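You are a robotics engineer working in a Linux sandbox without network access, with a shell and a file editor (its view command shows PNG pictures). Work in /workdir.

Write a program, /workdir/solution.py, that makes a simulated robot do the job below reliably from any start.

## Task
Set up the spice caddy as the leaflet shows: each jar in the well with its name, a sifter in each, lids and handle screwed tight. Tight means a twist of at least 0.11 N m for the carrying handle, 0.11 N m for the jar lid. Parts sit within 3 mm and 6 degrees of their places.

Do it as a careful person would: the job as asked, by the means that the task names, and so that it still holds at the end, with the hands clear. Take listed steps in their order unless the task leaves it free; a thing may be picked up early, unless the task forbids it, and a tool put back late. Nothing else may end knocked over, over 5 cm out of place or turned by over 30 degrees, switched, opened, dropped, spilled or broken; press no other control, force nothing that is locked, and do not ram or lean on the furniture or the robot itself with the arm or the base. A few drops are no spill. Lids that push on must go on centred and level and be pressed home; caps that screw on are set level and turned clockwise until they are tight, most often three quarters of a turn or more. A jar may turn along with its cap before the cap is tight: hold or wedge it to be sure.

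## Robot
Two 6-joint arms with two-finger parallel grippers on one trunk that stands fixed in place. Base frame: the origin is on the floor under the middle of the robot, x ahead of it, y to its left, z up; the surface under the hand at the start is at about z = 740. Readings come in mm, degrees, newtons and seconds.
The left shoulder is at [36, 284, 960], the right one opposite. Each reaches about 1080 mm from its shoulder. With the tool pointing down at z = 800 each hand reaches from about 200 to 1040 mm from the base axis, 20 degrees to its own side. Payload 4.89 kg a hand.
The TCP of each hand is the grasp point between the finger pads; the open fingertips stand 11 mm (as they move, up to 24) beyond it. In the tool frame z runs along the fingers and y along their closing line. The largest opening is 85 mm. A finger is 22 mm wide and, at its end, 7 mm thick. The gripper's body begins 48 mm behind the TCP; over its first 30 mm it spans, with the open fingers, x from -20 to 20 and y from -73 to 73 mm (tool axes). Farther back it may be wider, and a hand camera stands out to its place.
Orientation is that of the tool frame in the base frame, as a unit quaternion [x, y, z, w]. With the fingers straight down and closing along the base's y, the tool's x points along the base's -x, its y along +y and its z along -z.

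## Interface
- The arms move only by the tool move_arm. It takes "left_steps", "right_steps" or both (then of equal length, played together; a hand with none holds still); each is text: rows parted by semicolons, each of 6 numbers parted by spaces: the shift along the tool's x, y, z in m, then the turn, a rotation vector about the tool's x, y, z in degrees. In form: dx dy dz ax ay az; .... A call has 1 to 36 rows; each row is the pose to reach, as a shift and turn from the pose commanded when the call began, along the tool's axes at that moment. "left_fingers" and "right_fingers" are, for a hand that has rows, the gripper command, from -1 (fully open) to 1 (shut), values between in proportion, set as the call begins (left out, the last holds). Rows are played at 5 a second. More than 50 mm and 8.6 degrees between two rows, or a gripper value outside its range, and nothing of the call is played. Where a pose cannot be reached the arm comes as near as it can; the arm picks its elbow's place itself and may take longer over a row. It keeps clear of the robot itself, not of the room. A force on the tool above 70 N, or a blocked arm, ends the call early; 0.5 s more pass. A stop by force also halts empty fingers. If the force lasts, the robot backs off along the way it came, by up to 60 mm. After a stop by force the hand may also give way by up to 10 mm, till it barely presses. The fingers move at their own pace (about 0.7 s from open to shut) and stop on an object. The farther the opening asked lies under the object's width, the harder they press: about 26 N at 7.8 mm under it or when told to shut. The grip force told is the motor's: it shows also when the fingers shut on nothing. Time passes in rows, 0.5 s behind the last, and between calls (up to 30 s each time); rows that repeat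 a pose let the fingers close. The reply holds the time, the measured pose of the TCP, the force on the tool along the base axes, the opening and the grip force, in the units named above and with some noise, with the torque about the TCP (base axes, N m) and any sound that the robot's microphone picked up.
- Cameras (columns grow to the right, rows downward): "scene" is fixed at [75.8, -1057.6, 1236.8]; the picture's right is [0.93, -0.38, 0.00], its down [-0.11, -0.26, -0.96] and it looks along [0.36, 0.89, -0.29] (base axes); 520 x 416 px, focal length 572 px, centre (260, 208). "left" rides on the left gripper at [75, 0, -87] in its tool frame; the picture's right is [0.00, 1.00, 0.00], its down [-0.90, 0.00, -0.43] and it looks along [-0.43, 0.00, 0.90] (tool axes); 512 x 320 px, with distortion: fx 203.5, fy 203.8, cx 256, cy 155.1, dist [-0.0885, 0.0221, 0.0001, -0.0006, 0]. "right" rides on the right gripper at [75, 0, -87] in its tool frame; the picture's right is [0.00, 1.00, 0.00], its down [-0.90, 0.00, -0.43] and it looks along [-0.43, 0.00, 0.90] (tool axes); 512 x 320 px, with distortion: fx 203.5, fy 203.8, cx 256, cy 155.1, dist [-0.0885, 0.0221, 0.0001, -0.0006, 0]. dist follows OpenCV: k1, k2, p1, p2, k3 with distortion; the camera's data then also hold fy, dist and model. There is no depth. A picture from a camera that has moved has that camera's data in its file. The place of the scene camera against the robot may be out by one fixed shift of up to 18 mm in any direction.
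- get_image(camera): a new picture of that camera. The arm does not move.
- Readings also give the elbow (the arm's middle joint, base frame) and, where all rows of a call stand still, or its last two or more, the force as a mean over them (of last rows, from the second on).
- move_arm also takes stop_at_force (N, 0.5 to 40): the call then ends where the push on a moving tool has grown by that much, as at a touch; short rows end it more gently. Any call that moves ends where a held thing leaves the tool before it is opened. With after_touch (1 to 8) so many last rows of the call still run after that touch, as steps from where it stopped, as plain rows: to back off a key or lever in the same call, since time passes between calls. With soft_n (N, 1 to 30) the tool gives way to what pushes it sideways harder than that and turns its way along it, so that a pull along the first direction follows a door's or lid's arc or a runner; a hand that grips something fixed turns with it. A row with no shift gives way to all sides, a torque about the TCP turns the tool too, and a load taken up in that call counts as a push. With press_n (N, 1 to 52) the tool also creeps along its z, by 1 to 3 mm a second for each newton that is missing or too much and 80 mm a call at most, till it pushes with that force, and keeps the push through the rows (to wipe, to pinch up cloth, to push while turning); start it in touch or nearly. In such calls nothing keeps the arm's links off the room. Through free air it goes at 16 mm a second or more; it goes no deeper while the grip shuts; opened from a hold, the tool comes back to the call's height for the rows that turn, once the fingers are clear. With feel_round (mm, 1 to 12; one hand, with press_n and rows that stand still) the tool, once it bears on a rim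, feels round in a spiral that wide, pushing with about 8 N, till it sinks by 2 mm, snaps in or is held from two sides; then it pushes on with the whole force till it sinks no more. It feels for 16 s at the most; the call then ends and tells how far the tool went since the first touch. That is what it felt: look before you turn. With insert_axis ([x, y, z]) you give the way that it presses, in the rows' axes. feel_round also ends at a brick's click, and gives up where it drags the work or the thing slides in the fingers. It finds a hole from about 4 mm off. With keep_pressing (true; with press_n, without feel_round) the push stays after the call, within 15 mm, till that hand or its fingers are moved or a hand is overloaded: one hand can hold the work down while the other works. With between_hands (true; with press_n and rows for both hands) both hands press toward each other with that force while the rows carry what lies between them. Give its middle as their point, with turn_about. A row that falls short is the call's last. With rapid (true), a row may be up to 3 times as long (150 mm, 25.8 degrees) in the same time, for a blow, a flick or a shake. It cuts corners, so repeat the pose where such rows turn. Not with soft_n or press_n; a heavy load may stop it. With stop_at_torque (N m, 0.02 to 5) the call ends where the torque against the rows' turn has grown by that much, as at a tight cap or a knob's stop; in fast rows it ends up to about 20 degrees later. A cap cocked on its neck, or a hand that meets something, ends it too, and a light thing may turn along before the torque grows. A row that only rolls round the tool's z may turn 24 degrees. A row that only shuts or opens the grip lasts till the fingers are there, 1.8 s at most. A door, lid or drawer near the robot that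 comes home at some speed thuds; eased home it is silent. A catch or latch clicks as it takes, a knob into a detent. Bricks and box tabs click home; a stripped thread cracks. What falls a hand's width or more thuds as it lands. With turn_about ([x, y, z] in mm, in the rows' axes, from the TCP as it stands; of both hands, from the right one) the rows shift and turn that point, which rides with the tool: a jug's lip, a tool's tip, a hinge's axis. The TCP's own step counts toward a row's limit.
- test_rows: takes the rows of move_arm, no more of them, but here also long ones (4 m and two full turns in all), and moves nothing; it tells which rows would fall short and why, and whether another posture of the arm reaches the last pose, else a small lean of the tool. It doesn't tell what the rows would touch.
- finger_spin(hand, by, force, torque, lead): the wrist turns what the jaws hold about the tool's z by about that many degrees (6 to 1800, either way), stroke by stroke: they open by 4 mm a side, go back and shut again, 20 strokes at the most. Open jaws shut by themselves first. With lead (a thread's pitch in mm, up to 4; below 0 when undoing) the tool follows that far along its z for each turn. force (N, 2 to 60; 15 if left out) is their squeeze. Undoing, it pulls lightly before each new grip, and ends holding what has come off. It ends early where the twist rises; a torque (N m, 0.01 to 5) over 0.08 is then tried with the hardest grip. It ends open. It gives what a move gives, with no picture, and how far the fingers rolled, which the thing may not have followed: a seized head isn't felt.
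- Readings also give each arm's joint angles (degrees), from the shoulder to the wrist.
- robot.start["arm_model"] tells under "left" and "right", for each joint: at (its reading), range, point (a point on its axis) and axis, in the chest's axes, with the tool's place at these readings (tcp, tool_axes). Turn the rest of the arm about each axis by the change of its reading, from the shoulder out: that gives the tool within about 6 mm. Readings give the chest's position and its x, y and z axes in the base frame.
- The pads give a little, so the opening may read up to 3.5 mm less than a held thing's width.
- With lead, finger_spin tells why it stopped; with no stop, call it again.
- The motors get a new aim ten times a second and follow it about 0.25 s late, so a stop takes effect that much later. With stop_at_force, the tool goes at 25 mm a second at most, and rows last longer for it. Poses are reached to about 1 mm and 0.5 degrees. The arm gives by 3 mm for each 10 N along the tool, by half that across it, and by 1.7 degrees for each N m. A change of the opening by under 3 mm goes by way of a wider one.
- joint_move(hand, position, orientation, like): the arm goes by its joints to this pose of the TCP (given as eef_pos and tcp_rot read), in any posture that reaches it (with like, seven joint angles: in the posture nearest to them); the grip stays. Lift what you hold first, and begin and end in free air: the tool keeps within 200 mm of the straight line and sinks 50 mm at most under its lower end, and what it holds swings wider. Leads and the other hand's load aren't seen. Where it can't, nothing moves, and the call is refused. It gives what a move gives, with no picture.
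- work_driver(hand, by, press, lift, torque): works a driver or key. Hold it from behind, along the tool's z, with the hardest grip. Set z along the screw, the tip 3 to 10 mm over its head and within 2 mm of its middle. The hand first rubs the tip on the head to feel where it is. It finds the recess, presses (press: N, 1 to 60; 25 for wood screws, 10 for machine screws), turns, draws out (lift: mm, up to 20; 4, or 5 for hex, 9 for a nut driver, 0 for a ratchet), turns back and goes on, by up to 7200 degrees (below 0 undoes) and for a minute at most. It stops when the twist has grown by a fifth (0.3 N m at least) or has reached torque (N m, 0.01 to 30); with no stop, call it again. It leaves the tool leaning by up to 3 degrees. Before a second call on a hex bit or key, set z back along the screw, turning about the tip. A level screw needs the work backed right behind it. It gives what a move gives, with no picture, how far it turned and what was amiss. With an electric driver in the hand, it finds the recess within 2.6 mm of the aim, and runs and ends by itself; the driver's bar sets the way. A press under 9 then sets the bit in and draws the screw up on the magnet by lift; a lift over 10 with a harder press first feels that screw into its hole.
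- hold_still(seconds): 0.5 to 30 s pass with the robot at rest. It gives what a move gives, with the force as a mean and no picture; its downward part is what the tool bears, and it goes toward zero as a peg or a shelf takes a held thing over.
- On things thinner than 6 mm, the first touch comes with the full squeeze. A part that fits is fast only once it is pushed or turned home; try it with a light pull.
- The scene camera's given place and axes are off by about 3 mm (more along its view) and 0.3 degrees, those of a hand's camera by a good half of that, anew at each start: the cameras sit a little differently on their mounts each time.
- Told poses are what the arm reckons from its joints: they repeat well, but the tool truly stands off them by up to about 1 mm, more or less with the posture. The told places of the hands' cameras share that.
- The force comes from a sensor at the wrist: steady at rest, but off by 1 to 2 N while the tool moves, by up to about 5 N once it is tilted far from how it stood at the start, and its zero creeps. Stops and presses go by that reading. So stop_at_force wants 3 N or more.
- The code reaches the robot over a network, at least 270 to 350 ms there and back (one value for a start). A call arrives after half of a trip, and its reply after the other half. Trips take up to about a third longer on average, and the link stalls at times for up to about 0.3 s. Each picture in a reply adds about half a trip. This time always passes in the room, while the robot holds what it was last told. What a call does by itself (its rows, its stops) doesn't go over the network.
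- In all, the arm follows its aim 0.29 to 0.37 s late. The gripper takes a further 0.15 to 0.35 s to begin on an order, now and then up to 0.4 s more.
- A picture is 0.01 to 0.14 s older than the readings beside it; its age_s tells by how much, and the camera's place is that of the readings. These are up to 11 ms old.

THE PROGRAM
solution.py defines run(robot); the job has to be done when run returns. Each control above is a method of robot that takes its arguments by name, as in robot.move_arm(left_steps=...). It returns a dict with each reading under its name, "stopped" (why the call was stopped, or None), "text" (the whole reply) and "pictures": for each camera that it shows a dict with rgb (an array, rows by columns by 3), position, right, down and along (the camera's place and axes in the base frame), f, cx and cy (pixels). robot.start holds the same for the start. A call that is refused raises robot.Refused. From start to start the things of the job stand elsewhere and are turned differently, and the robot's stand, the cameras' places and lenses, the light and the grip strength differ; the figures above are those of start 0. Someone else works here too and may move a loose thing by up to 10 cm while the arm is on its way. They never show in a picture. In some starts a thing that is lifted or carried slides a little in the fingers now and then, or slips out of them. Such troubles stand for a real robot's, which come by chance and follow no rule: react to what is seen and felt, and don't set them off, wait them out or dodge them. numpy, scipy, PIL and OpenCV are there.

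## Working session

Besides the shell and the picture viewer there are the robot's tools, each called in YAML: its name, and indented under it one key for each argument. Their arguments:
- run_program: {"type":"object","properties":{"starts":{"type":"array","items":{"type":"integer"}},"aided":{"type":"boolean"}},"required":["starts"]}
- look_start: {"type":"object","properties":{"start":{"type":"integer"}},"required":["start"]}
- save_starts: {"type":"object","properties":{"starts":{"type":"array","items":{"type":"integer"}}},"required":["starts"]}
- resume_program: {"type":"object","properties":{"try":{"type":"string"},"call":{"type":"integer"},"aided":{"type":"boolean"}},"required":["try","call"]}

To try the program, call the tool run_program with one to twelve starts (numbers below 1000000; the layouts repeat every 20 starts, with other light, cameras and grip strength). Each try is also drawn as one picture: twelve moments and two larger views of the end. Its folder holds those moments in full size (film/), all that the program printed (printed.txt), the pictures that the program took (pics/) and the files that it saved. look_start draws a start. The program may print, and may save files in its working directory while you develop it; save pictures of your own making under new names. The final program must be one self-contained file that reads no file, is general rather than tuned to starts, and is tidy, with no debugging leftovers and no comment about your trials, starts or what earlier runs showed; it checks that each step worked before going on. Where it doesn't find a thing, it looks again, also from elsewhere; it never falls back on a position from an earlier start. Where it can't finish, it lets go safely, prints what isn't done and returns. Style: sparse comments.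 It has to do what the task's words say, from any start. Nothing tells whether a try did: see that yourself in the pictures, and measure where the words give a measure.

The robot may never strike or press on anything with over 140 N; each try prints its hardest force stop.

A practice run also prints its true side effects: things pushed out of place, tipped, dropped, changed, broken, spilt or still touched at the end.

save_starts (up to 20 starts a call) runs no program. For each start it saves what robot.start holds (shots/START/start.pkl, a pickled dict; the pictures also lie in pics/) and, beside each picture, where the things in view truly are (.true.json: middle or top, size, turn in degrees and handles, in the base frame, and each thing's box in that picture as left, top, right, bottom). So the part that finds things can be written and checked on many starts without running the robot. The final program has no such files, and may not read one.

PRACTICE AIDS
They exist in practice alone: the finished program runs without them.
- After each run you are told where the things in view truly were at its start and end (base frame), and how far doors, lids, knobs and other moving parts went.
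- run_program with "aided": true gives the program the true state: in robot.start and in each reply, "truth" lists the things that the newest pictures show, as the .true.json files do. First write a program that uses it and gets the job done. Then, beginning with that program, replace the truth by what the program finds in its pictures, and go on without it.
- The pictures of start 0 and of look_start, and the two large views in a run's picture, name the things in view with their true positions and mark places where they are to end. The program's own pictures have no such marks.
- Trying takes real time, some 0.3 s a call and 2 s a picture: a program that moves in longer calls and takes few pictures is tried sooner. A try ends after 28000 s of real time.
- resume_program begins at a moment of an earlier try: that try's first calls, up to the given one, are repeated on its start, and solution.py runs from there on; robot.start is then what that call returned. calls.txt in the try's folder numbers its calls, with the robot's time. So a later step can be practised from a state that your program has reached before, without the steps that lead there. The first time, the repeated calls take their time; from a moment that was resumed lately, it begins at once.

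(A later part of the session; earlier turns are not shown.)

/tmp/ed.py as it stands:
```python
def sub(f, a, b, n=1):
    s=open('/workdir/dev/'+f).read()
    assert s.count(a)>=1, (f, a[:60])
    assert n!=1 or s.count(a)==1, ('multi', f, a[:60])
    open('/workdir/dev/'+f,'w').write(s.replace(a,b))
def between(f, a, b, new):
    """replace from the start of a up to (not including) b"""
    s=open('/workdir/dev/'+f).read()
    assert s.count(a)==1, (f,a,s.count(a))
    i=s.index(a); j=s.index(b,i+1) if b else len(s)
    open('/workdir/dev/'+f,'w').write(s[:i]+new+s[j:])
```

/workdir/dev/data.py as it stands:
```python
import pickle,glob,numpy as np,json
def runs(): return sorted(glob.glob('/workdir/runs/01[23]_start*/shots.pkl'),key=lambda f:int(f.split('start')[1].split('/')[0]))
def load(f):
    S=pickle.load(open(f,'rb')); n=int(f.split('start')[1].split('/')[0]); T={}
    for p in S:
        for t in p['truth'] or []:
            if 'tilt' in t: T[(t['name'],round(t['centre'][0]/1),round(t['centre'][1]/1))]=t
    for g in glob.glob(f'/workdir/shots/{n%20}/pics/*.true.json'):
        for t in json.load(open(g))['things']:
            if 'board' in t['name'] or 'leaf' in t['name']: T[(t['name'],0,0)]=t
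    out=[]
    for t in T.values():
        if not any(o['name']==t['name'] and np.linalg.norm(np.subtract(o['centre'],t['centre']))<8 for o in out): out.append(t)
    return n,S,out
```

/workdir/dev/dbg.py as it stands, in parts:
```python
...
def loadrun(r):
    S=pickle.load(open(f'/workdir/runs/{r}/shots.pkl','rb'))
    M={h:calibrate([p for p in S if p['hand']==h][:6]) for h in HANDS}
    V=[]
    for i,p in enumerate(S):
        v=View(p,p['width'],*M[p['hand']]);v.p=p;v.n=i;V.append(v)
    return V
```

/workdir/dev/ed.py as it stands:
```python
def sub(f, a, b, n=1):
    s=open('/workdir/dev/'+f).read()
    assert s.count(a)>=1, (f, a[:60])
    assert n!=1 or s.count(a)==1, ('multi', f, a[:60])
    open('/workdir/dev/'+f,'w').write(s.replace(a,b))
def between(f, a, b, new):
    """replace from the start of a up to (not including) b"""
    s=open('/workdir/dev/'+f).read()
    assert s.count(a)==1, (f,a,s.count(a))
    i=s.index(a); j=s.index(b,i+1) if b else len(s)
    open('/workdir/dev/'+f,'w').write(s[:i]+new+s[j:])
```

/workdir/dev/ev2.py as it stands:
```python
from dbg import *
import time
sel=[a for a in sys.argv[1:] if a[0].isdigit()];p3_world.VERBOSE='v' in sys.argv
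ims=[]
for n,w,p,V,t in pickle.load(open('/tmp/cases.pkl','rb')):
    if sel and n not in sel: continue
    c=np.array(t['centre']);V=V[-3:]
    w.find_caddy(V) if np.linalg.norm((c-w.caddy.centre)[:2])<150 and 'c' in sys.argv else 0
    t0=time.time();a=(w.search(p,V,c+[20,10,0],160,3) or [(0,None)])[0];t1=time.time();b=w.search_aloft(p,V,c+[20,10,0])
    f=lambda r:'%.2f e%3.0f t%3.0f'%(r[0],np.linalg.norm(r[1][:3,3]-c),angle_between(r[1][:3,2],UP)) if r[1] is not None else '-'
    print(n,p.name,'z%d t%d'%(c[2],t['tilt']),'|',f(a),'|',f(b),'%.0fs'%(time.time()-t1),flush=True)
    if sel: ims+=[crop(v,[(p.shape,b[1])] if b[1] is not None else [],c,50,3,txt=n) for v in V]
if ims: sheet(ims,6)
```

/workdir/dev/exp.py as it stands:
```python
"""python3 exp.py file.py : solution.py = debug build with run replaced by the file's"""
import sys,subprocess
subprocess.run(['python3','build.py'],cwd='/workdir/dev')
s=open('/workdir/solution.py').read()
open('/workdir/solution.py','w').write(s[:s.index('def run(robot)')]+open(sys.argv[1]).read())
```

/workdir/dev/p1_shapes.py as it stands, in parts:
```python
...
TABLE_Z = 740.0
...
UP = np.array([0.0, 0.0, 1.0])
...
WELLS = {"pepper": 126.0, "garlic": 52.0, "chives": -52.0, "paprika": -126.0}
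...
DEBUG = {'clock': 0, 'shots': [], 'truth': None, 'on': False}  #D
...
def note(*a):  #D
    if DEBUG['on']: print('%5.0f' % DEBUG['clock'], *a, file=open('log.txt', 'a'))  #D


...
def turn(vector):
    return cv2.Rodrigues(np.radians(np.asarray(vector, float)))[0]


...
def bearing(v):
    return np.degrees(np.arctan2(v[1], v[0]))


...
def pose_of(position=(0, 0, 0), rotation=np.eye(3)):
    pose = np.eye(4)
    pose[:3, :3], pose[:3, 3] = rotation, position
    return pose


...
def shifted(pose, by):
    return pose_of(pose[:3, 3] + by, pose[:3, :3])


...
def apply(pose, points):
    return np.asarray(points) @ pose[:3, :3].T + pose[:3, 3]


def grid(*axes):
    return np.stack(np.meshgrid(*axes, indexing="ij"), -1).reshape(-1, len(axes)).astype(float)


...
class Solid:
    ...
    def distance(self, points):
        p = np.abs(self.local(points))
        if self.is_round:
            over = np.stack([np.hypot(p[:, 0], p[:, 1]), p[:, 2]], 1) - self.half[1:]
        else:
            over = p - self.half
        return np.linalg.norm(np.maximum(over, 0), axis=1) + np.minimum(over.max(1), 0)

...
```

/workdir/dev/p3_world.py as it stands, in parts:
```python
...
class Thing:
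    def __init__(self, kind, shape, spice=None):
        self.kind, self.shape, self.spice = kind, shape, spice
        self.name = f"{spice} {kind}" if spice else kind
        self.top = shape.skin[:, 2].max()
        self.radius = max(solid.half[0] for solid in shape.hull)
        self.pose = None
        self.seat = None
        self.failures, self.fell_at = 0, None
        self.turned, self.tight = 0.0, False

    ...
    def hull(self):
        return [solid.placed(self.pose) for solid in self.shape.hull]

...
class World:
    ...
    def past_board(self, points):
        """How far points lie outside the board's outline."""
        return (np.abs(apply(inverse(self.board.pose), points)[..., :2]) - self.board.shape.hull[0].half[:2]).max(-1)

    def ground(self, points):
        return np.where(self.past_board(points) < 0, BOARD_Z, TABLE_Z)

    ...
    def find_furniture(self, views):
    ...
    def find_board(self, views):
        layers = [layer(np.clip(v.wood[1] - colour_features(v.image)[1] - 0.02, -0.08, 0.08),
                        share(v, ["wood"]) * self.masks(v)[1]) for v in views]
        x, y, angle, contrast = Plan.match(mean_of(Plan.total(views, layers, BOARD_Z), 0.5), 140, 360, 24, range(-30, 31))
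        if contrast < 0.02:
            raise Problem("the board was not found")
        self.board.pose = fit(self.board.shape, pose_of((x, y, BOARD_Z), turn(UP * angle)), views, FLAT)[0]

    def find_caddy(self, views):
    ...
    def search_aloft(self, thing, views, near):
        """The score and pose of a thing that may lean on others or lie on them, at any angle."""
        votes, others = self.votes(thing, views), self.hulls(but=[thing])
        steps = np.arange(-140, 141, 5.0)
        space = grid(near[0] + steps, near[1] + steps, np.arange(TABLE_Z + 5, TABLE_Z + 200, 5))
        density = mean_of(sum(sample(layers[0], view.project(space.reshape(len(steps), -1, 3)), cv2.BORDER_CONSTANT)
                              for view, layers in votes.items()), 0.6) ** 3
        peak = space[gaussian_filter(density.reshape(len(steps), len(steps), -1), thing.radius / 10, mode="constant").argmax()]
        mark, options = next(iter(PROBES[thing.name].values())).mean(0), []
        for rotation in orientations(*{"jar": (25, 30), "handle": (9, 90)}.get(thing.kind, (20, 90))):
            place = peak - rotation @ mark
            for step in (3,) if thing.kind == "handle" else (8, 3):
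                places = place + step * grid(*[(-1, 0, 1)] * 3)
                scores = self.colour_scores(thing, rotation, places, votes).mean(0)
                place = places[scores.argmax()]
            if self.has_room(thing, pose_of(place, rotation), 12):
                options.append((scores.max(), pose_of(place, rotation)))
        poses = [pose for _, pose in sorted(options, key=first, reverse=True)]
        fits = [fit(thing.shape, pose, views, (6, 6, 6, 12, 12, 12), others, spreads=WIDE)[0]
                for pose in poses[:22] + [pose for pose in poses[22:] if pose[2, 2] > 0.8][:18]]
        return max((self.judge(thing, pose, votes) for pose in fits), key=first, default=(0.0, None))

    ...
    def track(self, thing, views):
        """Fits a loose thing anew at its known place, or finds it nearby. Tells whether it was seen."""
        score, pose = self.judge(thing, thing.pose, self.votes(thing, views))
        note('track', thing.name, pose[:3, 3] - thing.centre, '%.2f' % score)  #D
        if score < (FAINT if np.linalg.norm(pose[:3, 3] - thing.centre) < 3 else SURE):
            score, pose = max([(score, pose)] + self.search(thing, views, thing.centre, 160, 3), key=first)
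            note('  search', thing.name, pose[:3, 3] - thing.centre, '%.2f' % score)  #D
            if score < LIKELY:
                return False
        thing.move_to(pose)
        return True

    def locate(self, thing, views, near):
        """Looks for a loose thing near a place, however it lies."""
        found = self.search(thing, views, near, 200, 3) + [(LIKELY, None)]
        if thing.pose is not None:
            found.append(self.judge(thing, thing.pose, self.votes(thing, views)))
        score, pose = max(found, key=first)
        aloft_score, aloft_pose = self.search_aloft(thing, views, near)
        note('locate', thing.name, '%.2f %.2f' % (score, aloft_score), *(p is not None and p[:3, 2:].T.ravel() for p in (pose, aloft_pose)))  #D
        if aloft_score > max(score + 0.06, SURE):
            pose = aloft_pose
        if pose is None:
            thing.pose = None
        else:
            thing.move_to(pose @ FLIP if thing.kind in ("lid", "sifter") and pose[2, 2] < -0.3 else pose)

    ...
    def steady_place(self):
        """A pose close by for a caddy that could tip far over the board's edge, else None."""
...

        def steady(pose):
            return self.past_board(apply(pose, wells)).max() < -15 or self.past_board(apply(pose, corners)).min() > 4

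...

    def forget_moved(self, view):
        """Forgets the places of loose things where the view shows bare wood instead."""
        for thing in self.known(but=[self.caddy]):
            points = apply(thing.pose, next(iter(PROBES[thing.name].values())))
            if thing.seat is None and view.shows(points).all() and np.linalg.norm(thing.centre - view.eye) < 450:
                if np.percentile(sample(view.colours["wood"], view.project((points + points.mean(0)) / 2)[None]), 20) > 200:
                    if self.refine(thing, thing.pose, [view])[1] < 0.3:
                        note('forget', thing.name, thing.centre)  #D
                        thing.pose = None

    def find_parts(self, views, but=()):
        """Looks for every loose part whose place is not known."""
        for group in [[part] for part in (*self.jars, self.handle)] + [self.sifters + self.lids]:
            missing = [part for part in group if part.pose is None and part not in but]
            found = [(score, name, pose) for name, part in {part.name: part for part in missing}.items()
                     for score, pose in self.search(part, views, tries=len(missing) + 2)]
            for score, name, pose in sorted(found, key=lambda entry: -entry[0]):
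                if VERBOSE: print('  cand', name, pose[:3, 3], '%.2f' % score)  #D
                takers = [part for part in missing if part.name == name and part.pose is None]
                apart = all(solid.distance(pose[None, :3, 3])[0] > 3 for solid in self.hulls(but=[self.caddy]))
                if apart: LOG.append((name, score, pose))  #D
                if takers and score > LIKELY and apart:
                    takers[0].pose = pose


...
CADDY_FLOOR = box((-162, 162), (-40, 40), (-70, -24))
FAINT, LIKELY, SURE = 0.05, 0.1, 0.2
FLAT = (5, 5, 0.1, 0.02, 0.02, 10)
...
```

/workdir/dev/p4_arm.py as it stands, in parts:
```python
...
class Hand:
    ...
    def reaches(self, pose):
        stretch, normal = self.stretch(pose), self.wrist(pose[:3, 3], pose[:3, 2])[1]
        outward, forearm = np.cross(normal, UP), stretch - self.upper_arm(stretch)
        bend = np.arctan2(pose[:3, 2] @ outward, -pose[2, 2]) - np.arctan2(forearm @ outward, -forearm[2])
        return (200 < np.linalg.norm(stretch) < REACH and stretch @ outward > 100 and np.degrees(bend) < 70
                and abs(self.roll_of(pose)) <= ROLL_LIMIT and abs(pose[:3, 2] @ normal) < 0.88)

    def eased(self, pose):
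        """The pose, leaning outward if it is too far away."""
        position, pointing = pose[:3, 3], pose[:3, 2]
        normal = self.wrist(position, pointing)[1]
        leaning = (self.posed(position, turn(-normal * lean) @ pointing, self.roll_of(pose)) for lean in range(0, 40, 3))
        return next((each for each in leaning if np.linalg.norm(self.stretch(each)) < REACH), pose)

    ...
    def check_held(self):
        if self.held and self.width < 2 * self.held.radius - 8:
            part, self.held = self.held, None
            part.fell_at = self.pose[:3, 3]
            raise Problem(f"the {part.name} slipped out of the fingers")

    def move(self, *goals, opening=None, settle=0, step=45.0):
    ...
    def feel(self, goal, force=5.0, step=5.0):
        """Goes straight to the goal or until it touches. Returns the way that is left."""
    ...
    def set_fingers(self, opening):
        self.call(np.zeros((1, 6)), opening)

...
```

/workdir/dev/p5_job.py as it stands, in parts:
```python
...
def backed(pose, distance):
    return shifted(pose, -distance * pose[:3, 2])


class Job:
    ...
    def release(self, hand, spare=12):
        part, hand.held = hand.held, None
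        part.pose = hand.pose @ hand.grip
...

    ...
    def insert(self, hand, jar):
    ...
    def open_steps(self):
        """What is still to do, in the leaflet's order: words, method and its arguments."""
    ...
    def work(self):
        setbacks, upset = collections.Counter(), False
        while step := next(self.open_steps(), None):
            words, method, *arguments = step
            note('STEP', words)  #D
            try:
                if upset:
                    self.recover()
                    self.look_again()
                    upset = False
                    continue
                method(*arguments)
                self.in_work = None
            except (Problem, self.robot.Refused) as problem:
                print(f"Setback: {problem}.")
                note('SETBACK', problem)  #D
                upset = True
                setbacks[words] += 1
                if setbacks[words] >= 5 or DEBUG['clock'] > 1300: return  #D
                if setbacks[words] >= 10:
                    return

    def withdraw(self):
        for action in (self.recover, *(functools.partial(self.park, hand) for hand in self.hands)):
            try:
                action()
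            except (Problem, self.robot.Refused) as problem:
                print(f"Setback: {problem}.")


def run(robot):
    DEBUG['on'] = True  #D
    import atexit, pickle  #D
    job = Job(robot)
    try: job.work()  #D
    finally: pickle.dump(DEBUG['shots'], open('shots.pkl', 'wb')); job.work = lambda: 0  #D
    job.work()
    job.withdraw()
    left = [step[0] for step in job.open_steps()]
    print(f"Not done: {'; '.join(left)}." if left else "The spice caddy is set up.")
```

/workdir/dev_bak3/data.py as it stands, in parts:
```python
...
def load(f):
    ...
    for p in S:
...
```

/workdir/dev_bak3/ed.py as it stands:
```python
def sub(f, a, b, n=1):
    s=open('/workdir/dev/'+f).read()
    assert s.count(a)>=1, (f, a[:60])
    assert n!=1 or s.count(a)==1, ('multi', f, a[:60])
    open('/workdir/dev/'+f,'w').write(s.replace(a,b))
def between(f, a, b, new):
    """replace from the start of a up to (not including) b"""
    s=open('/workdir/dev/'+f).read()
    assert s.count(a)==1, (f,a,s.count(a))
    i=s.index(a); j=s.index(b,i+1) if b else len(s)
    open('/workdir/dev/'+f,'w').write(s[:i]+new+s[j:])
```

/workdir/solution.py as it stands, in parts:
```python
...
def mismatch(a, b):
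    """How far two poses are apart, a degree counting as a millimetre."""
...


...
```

```bash
cd /workdir/dev; cat > /tmp/e2.py <<'EOF'
import sys; sys.path.insert(0,"/workdir/dev")
from ed import *
sub('p3_world.py','''        peak = space[gaussian''','''        density = density.ravel() * (self.caddy.hull()[0].distance(space) > 0)
        peak = space[gaussian''')
sub('p3_world.py','''        if aloft_score > max(score + 0.06, SURE):
            pose = aloft_pose
''','''        if aloft_score > max(score + 0.06, SURE):
            alike = pose is not None and np.linalg.norm((pose - aloft_pose)[:3, 3]) < 14 and abs(pose[:3, 2] @ aloft_pose[:3, 2]) > 0.94
            pose = pose if alike else aloft_pose
''')
EOF
python3 /tmp/e2.py; (python3 ev2.py 0.0 0.1 0.2 0.3 12.4 14.1 14.3 15.1 15.2 15.3 & python3 ev2.py 3.0 3.1 3.2 3.3 4.0 4.1 4.2 4.3 4.4 7.1 7.2; wait) 2>&1 | sort -n
```

```text
0.0 handle z863 t0 | 0.00 e 39 t  0 | 0.39 e  1 t  0 8s
0.1 paprika jar z812 t0 | 0.00 e 39 t 90 | 0.44 e  1 t  1 10s
0.2 pepper jar z812 t0 | 0.00 e 12 t  0 | 0.38 e  2 t  0 10s
0.3 chives jar z824 t11 | 0.00 e 22 t  0 | 0.43 e  1 t 11 7s
3.0 paprika jar z812 t1 | 0.00 e 38 t 90 | 0.48 e  2 t  1 9s
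3.1 pepper jar z802 t3 | 0.00 e 12 t  0 | 0.38 e  1 t  3 7s
3.2 chives jar z822 t12 | 0.00 e 49 t 90 | 0.34 e  1 t 12 7s
3.3 garlic jar z806 t3 | - | 0.00 e 44 t 11 4s
4.0 handle z778 t109 | 0.00 e 24 t 89 | 0.38 e  1 t109 4s
4.1 paprika jar z831 t17 | 0.00 e 57 t 90 | 0.16 e 18 t 25 6s
4.2 pepper jar z807 t3 | -0.00 e 46 t 89 | 0.42 e  2 t  2 8s
4.3 chives jar z837 t3 | 0.00 e 67 t 90 | 0.37 e  1 t  2 7s
4.4 garlic jar z815 t76 | -0.00 e 76 t  0 | -0.00 e132 t129 6s
7.1 pepper jar z781 t120 | 0.05 e 21 t 90 | 0.23 e  1 t121 6s
7.2 chives jar z824 t17 | 0.00 e 23 t  0 | 0.28 e  1 t 16 8s
12.4 lid z788 t0 | 0.00 e 26 t  0 | 0.38 e  1 t  1 3s
14.1 sifter z768 t3 | 0.00 e 39 t 90 | 0.22 e 25 t105 1s
14.3 lid z797 t33 | 0.02 e 66 t 90 | 0.40 e  3 t151 2s
15.1 pepper jar z804 t6 | 0.00 e 43 t 90 | 0.49 e  1 t  6 7s
15.2 chives jar z811 t4 | 0.00 e 41 t 90 | 0.35 e  2 t  3 8s
15.3 garlic jar z807 t6 | - | 0.00 e 55 t161 10s
```

```bash
cd /workdir/dev; cat > /tmp/e3.py <<'EOF'
import sys; sys.path.insert(0,"/workdir/dev")
from ed import *
between('p5_job.py','    def withdraw(self):','def run(robot)','''    def set_down_here(self, hand):
        """Lets go of a part for which no better spot was found, on whatever is under it."""
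        if hand.held:
            hand.feel(shifted(hand.pose, UP * (TABLE_Z - hand.pose[2, 3])))
            self.release(hand)
            hand.move(backed(hand.pose, 70), step=25)

    def withdraw(self):
        for method, *arguments in ((self.recover,), *itertools.product((self.set_down_here, self.engage), self.hands)):
            try:
                method(*arguments)
            except (Problem, self.robot.Refused) as problem:
                print(f"Setback: {problem}.")


''')
sub('p5_job.py',"DEBUG['clock'] > 1300","DEBUG['clock'] > 2200")
EOF
python3 /tmp/e3.py; cat ev1.py | head -40; cat > x_inj.py <<'EOF'
def run(robot):
    import pickle
    DEBUG['on']=True
    job=Job(robot);rng=np.random.default_rng(int(abs(robot.start['left_eef_pos'][0])*10)+int(robot.start['pictures']['left']['rgb'].sum()%1000))
    left={'handle':int(rng.random()<.3),'jar':int(rng.random()<.6),'sifter':2,'lid':2}
    orig=job.insert
    def insert(hand,jar):
        k=hand.held.kind
        if left[k] and not hand.held.failures and (k=='handle' or rng.random()<.6):
            left[k]-=1
            p=hand.eased(shifted(hand.pose,UP*rng.uniform(20,70)))
            if k in('lid','sifter'):
                q=p@pose_of(rotation=turn((0,rng.choice([-25,25]),0)))
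                if hand.reaches(q): p=q
            hand.move(p);note('INJECT',hand.held.name)
            hand.set_fingers(75);hand.set_fingers(0);hand.check_held()
        return orig(hand,jar)
    job.insert=insert
    try: job.work()
    finally: pickle.dump(DEBUG['shots'],open('shots.pkl','wb'))
    job.withdraw()
    todo = [step[0] for step in job.open_steps()]
    print(f"Not done: {'; '.join(todo)}." if todo else "The spice caddy is set up.")
EOF
python3 exp.py x_inj.py; df -h /workdir | tail -1
```

```text
from dbg import *
import time
sel=[int(a) for a in sys.argv[1:] if a.isdigit()];p3_world.VERBOSE='v' in sys.argv
NM={'handle':'carrying handle','lid':'jar lid','sifter':'sifter insert','caddy':'spice caddy'}
for f in runs():
    if sel and int(f.split('start')[1].split('/')[0]) not in sel: continue
    n,S,T=load(f); t0=time.time();V,M=mkviews(S);B=board_of(n,T);LOG.clear()
    w=World();w.find_furniture(V[:8]);w.find_board(V[:8]);ok=w.find_caddy(V[:8]);t1=time.time();w.find_parts(V[:8])
    pickle.dump(w,open(f'/tmp/w{n}.pkl','wb'))
    lf=[t for t in T if 'leaf' in t['name']]
    print(n,'t %.1f %.1f'%(t1-t0,time.time()-t1),'leaf',w.leaflet and lf and w.leaflet[0].pose[:2,3]-lf[0]['centre'][:2],ok)
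    for t in T:
        if t['name'] not in SH: continue
        c=[p for p in w.known() if NM.get(p.name,p.name)==t['name']]
        if not c: print('   MISSING',t['name'],t['centre']);continue
        p=min(c,key=lambda p:np.linalg.norm(p.centre-t['centre']));e=p.centre-t['centre']-UP*12*(p.kind=='caddy')
        dy=wrap(bearing(p.pose[:3,0])-t['yaw'],90 if p.kind=='jar' else 360) if p.kind in('jar','caddy') and t['tilt']<10 else 0
        if np.linalg.norm(e)>5 or abs(p.tilt-t['tilt'])>10 or abs(dy)>5: print('   ',t['name'],t['centre'],t['tilt'],e,'tilt %.0f dyaw %.1f'%(p.tilt,dy))
    good=[s for nm,s,P in LOG if any(np.linalg.norm(P[:3,3]-t['centre'])<15 and t['name']==NM.get(nm,nm) for t in T)]
    print('    min good %.2f'%min(good),'bad',[(nm,round(float(s),2)) for nm,s,P in LOG if s not in good and s>.05])
1931 lines
/dev/vda        252G  4.9G   77G   6% /
```

```bash
cd /workdir/dev; (python3 ev1.py 0 1 2 3 4 5 6 7 8 9 > /tmp/a.txt & python3 ev1.py 10 11 12 13 14 15 16 17 18 19 >/tmp/b.txt; wait) 2>&1; cat /tmp/a.txt /tmp/b.txt | sed 's/leaf.*//' | tr '\n' ' ' | sed 's/ \+/ /g; s/\([0-9]* t [0-9]\)/\n\1/g'; cat > /tmp/s.py <<'EOF'
import sys; sys.path.insert(0,"/workdir/dev")
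from dbg import *
print()
for n in range(20):
    try: w=pickle.load(open(f'/tmp/w{n}.pkl','rb'))
    except Exception as e: continue
    p=w.steady_place()
    c=w.past_board(apply(w.caddy.pose,grid((-162,162),(-40,40),[-35])));we=w.past_board(apply(w.caddy.pose,grid(list(WELLS.values()),[0],[-35])))
    print(n,'corners %.0f %.0f'%(c.min(),c.max()),'wells %.0f %.0f'%(we.min(),we.max()),'tilt %.1f'%w.caddy.tilt,p is not None and (p[:3,3]-w.caddy.centre,round(bearing(p[:3,0])-bearing(w.caddy.pose[:3,0]))))
EOF
python3 /tmp/s.py
```

```text
7 corners -128 162 wells -100 110 tilt 3.4 False
```

```bash
cd /workdir/dev; grep -n "def runs" -A6 dbg.py; grep -n "def load" -A10 dbg.py | head -40; ls /workdir/runs | head -5; ls /workdir/runs | wc -l; ls /tmp/w*.pkl; cat /tmp/a.txt
```

```text
42:def loadrun(r):
43-    S=pickle.load(open(f'/workdir/runs/{r}/shots.pkl','rb'))
44-    M={h:calibrate([p for p in S if p['hand']==h][:6]) for h in HANDS}
45-    V=[]
46-    for i,p in enumerate(S):
47-        v=View(p,p['width'],*M[p['hand']]);v.p=p;v.n=i;V.append(v)
48-    return V
003_start3
004_start0
005_start0
006_start0
007_start0
57
/tmp/w21.pkl
/tmp/w22.pkl
/tmp/w23.pkl
/tmp/w24.pkl
/tmp/w25.pkl
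/tmp/w26.pkl
/tmp/w27.pkl
/tmp/w28.pkl
/tmp/w29.pkl
/tmp/w30.pkl
/tmp/w31.pkl
/tmp/w32.pkl
/tmp/w33.pkl
/tmp/w36.pkl
/tmp/w39.pkl
/tmp/w7.pkl
```

```bash
cd /workdir/dev; grep -n "def runs" -A4 *.py | head -12; ls /workdir/runs | tr '\n' ' '
```

```text
data.py:2:def runs(): return sorted(glob.glob('/workdir/runs/01[23]_start*/shots.pkl'),key=lambda f:int(f.split('start')[1].split('/')[0]))
data.py-3-def load(f):
data.py-4-    S=pickle.load(open(f,'rb')); n=int(f.split('start')[1].split('/')[0]); T={}
data.py-5-    for p in S:
data.py-6-        for t in p['truth'] or []:
003_start3 004_start0 005_start0 006_start0 007_start0 008_start0 009_start0 010_start0 011_start0 012_start25 012_start27 012_start29 012_start30 013_start21 013_start22 013_start23 013_start24 013_start26 013_start28 013_start30 013_start31 013_start32 013_start33 013_start36 013_start39 014_start20 014_start22 014_start23 015_start0 015_start13 015_start3 016_start1 016_start10 016_start11 016_start12 016_start19 016_start2 016_start4 016_start5 016_start6 016_start7 016_start8 016_start9 017_start10 018_start10 019_start0 019_start1 019_start12 019_start14 019_start15 019_start16 019_start17 019_start2 019_start3 019_start4 019_start7 019_start8 
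```

```bash
cd /workdir/dev; cat > ev3.py <<'EOF'
from dbg import *
NM={'handle':'carrying handle','lid':'jar lid','sifter':'sifter insert','caddy':'spice caddy'}
R={int(f.split('start')[1].split('/')[0])%20:f for f in sorted(glob.glob('/workdir/runs/01[569]_start*/shots.pkl'))}
for n in sorted(R)[int(sys.argv[1])::2]:
    V=loadrun(R[n].split('/')[-2])[:12];T={}
    for v in V:
        for t in v.p['truth'] or []: T[(t['name'],tuple(np.round(np.array(t['centre'])/8)))]=t
    T=list(T.values());LOG.clear()
    w=World();w.find_furniture(V);w.find_board(V);ok=w.find_caddy(V);w.find_parts(V);pickle.dump(w,open(f'/tmp/w{n}.pkl','wb'))
    out=[]
    for p in w.parts:
        if p.pose is None: out.append(('MISSING',p.name));continue
        t=min((t for t in T if t['name']==NM.get(p.name,p.name)),key=lambda t:np.linalg.norm(p.centre-t['centre']))
        e=np.linalg.norm(p.centre-t['centre'])
        if e>5 or abs(p.tilt-t['tilt'])>10: out.append((p.name,round(e),round(p.tilt),t['tilt']))
    good=[s for nm,s,P in LOG if any(np.linalg.norm(P[:3,3]-t['centre'])<15 and t['name']==NM.get(nm,nm) for t in T)]
    p=w.steady_place();c=w.past_board(apply(w.caddy.pose,grid((-162,162),(-40,40),[-35])));we=w.past_board(apply(w.caddy.pose,grid(list(WELLS.values()),[0],[-35])))
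    print(n,out,'min %.2f'%min(good),[(nm,round(float(s),2)) for nm,s,P in LOG if s not in good and s>.05],'| corners %.0f %.0f'%(c.min(),c.max()),'wells %.0f'%we.max(),'tilt %.1f'%w.caddy.tilt,p is not None and (p[:3,3]-w.caddy.centre,round(bearing(p[:3,0])-bearing(w.caddy.pose[:3,0]))))
EOF
(python3 ev3.py 0 & python3 ev3.py 1; wait) 2>&1 | sort -n
```

```text
0 [] min 0.20 [('lid', 0.07), ('lid', 0.07), ('lid', 0.07)] | corners -120 -39 wells -79 tilt 0.0 False
1 [] min 0.20 [('lid', 0.08), ('lid', 0.08), ('lid', 0.07), ('lid', 0.07)] | corners -119 -39 wells -79 tilt 0.3 False
2 [('sifter', 3, 18, 0)] min 0.17 [('lid', 0.1), ('lid', 0.08), ('lid', 0.08)] | corners -138 194 wells 147 tilt 2.9 False
3 [] min 0.26 [('lid', 0.11), ('lid', 0.08), ('lid', 0.08), ('lid', 0.07)] | corners -123 166 wells 126 tilt 3.2 False
4 [] min 0.23 [('lid', 0.07)] | corners -140 101 wells 48 tilt 2.9 False
5 [] min 0.15 [('lid', 0.07)] | corners -120 -40 wells -80 tilt 0.2 False
6 [] min 0.25 [('lid', 0.07), ('lid', 0.07), ('lid', 0.05)] | corners -135 188 wells 141 tilt 3.0 False
7 [] min 0.13 [] | corners -128 162 wells 110 tilt 3.4 False
8 [('sifter', 4, 18, 0), ('sifter', 5, 18, 0), ('lid', 2, 18, 0)] min 0.17 [('lid', 0.07), ('lid', 0.07), ('lid', 0.05)] | corners -121 -40 wells -80 tilt 0.2 False
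9 [] min 0.24 [('lid', 0.07), ('lid', 0.07)] | corners -135 -55 wells -97 tilt 0.2 False
10 [('lid', 3, 36, 23)] min 0.21 [('lid', 0.09), ('lid', 0.05)] | corners -120 -40 wells -80 tilt 0.3 False
11 [] min 0.15 [('lid', 0.11), ('lid', 0.09), ('lid', 0.08)] | corners -122 -39 wells -79 tilt 0.3 False
12 [] min 0.25 [('lid', 0.11), ('lid', 0.08)] | corners -125 169 wells 115 tilt 3.5 False
13 [] min 0.15 [('lid', 0.09), ('lid', 0.06)] | corners -131 149 wells 95 tilt 3.6 False
14 [] min 0.20 [('lid', 0.08), ('lid', 0.08), ('lid', 0.07), ('lid', 0.05)] | corners -126 170 wells 121 tilt 3.4 False
15 [] min 0.22 [('lid', 0.11), ('lid', 0.11), ('lid', 0.11)] | corners -117 101 wells 49 tilt 4.0 False
16 [] min 0.15 [('lid', 0.05)] | corners -139 184 wells 145 tilt 3.0 False
17 [] min 0.23 [('garlic jar', 0.06), ('lid', 0.11), ('lid', 0.08), ('lid', 0.07)] | corners -64 52 wells 8 tilt 0.0 (array([15.00,  0.00, -1.07]), 8)
19 [('lid', 4, 18, 0)] min 0.19 [('lid', 0.06)] | corners -124 152 wells 99 tilt 1.8 False
```

```bash
cd /workdir/dev; cat > /tmp/e4.py <<'EOF'
import sys; sys.path.insert(0,"/workdir/dev")
from ed import *
W='p3_world.py'
between(W,'        def steady(pose):','    def forget_moved','''        def firmness(pose):
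            return max(-self.past_board(apply(pose, wells)).max(), self.past_board(apply(pose, corners)).min() + 10)

        if firmness(self.caddy.pose) > 12 or self.past_board(apply(self.caddy.pose, corners)).max() > 90:
            return None
        steps, yaw = np.arange(-35, 36, 5), bearing(self.caddy.pose[:3, 0])
        places = [self.caddy.centre + step for step in grid(steps, steps, [0]) if np.linalg.norm(step) < 38]
        poses = [pose_of((*place[:2], self.ground(place) + 35), turn(UP * (yaw + angle)))
                 for place in places for angle in (0, -6, 6, -12, 12)]
        poses.sort(key=lambda pose: mismatch(pose, self.caddy.pose) - 2 * min(firmness(pose), 28))
        return next((pose for pose in poses if firmness(pose) > 15
                     and all(solid.distance(apply(pose, self.caddy.shape.skin)).min() > 15 for solid in loose)), None)

''')
sub(W,'''        self.pose = None
        self.seat = None
''','''        self.least_score = 0.125 if kind == "lid" else 0.1
        self.pose, self.seat = None, None
''')
sub(W,'if score < LIKELY:','if score < thing.least_score:')
sub(W,'[(LIKELY, None)]','[(thing.least_score, None)]')
sub(W,'if takers and score > LIKELY and apart','if takers and score > takers[0].least_score and apart')
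sub(W,'FAINT, LIKELY, SURE = 0.05, 0.1, 0.2','FAINT, SURE = 0.05, 0.2')
EOF
python3 /tmp/e4.py; grep -n LIKELY p*.py; python3 /tmp/s.py | grep -v False; python3 exp.py x_inj.py; python3 -m pyflakes ../solution.py 2>&1 | head
```

```text
17 corners -64 52 wells -20 8 tilt 0.0 (array([25.00,  0.00, -1.07]), 6)
1932 lines
python3.13: No module named pyflakes
```

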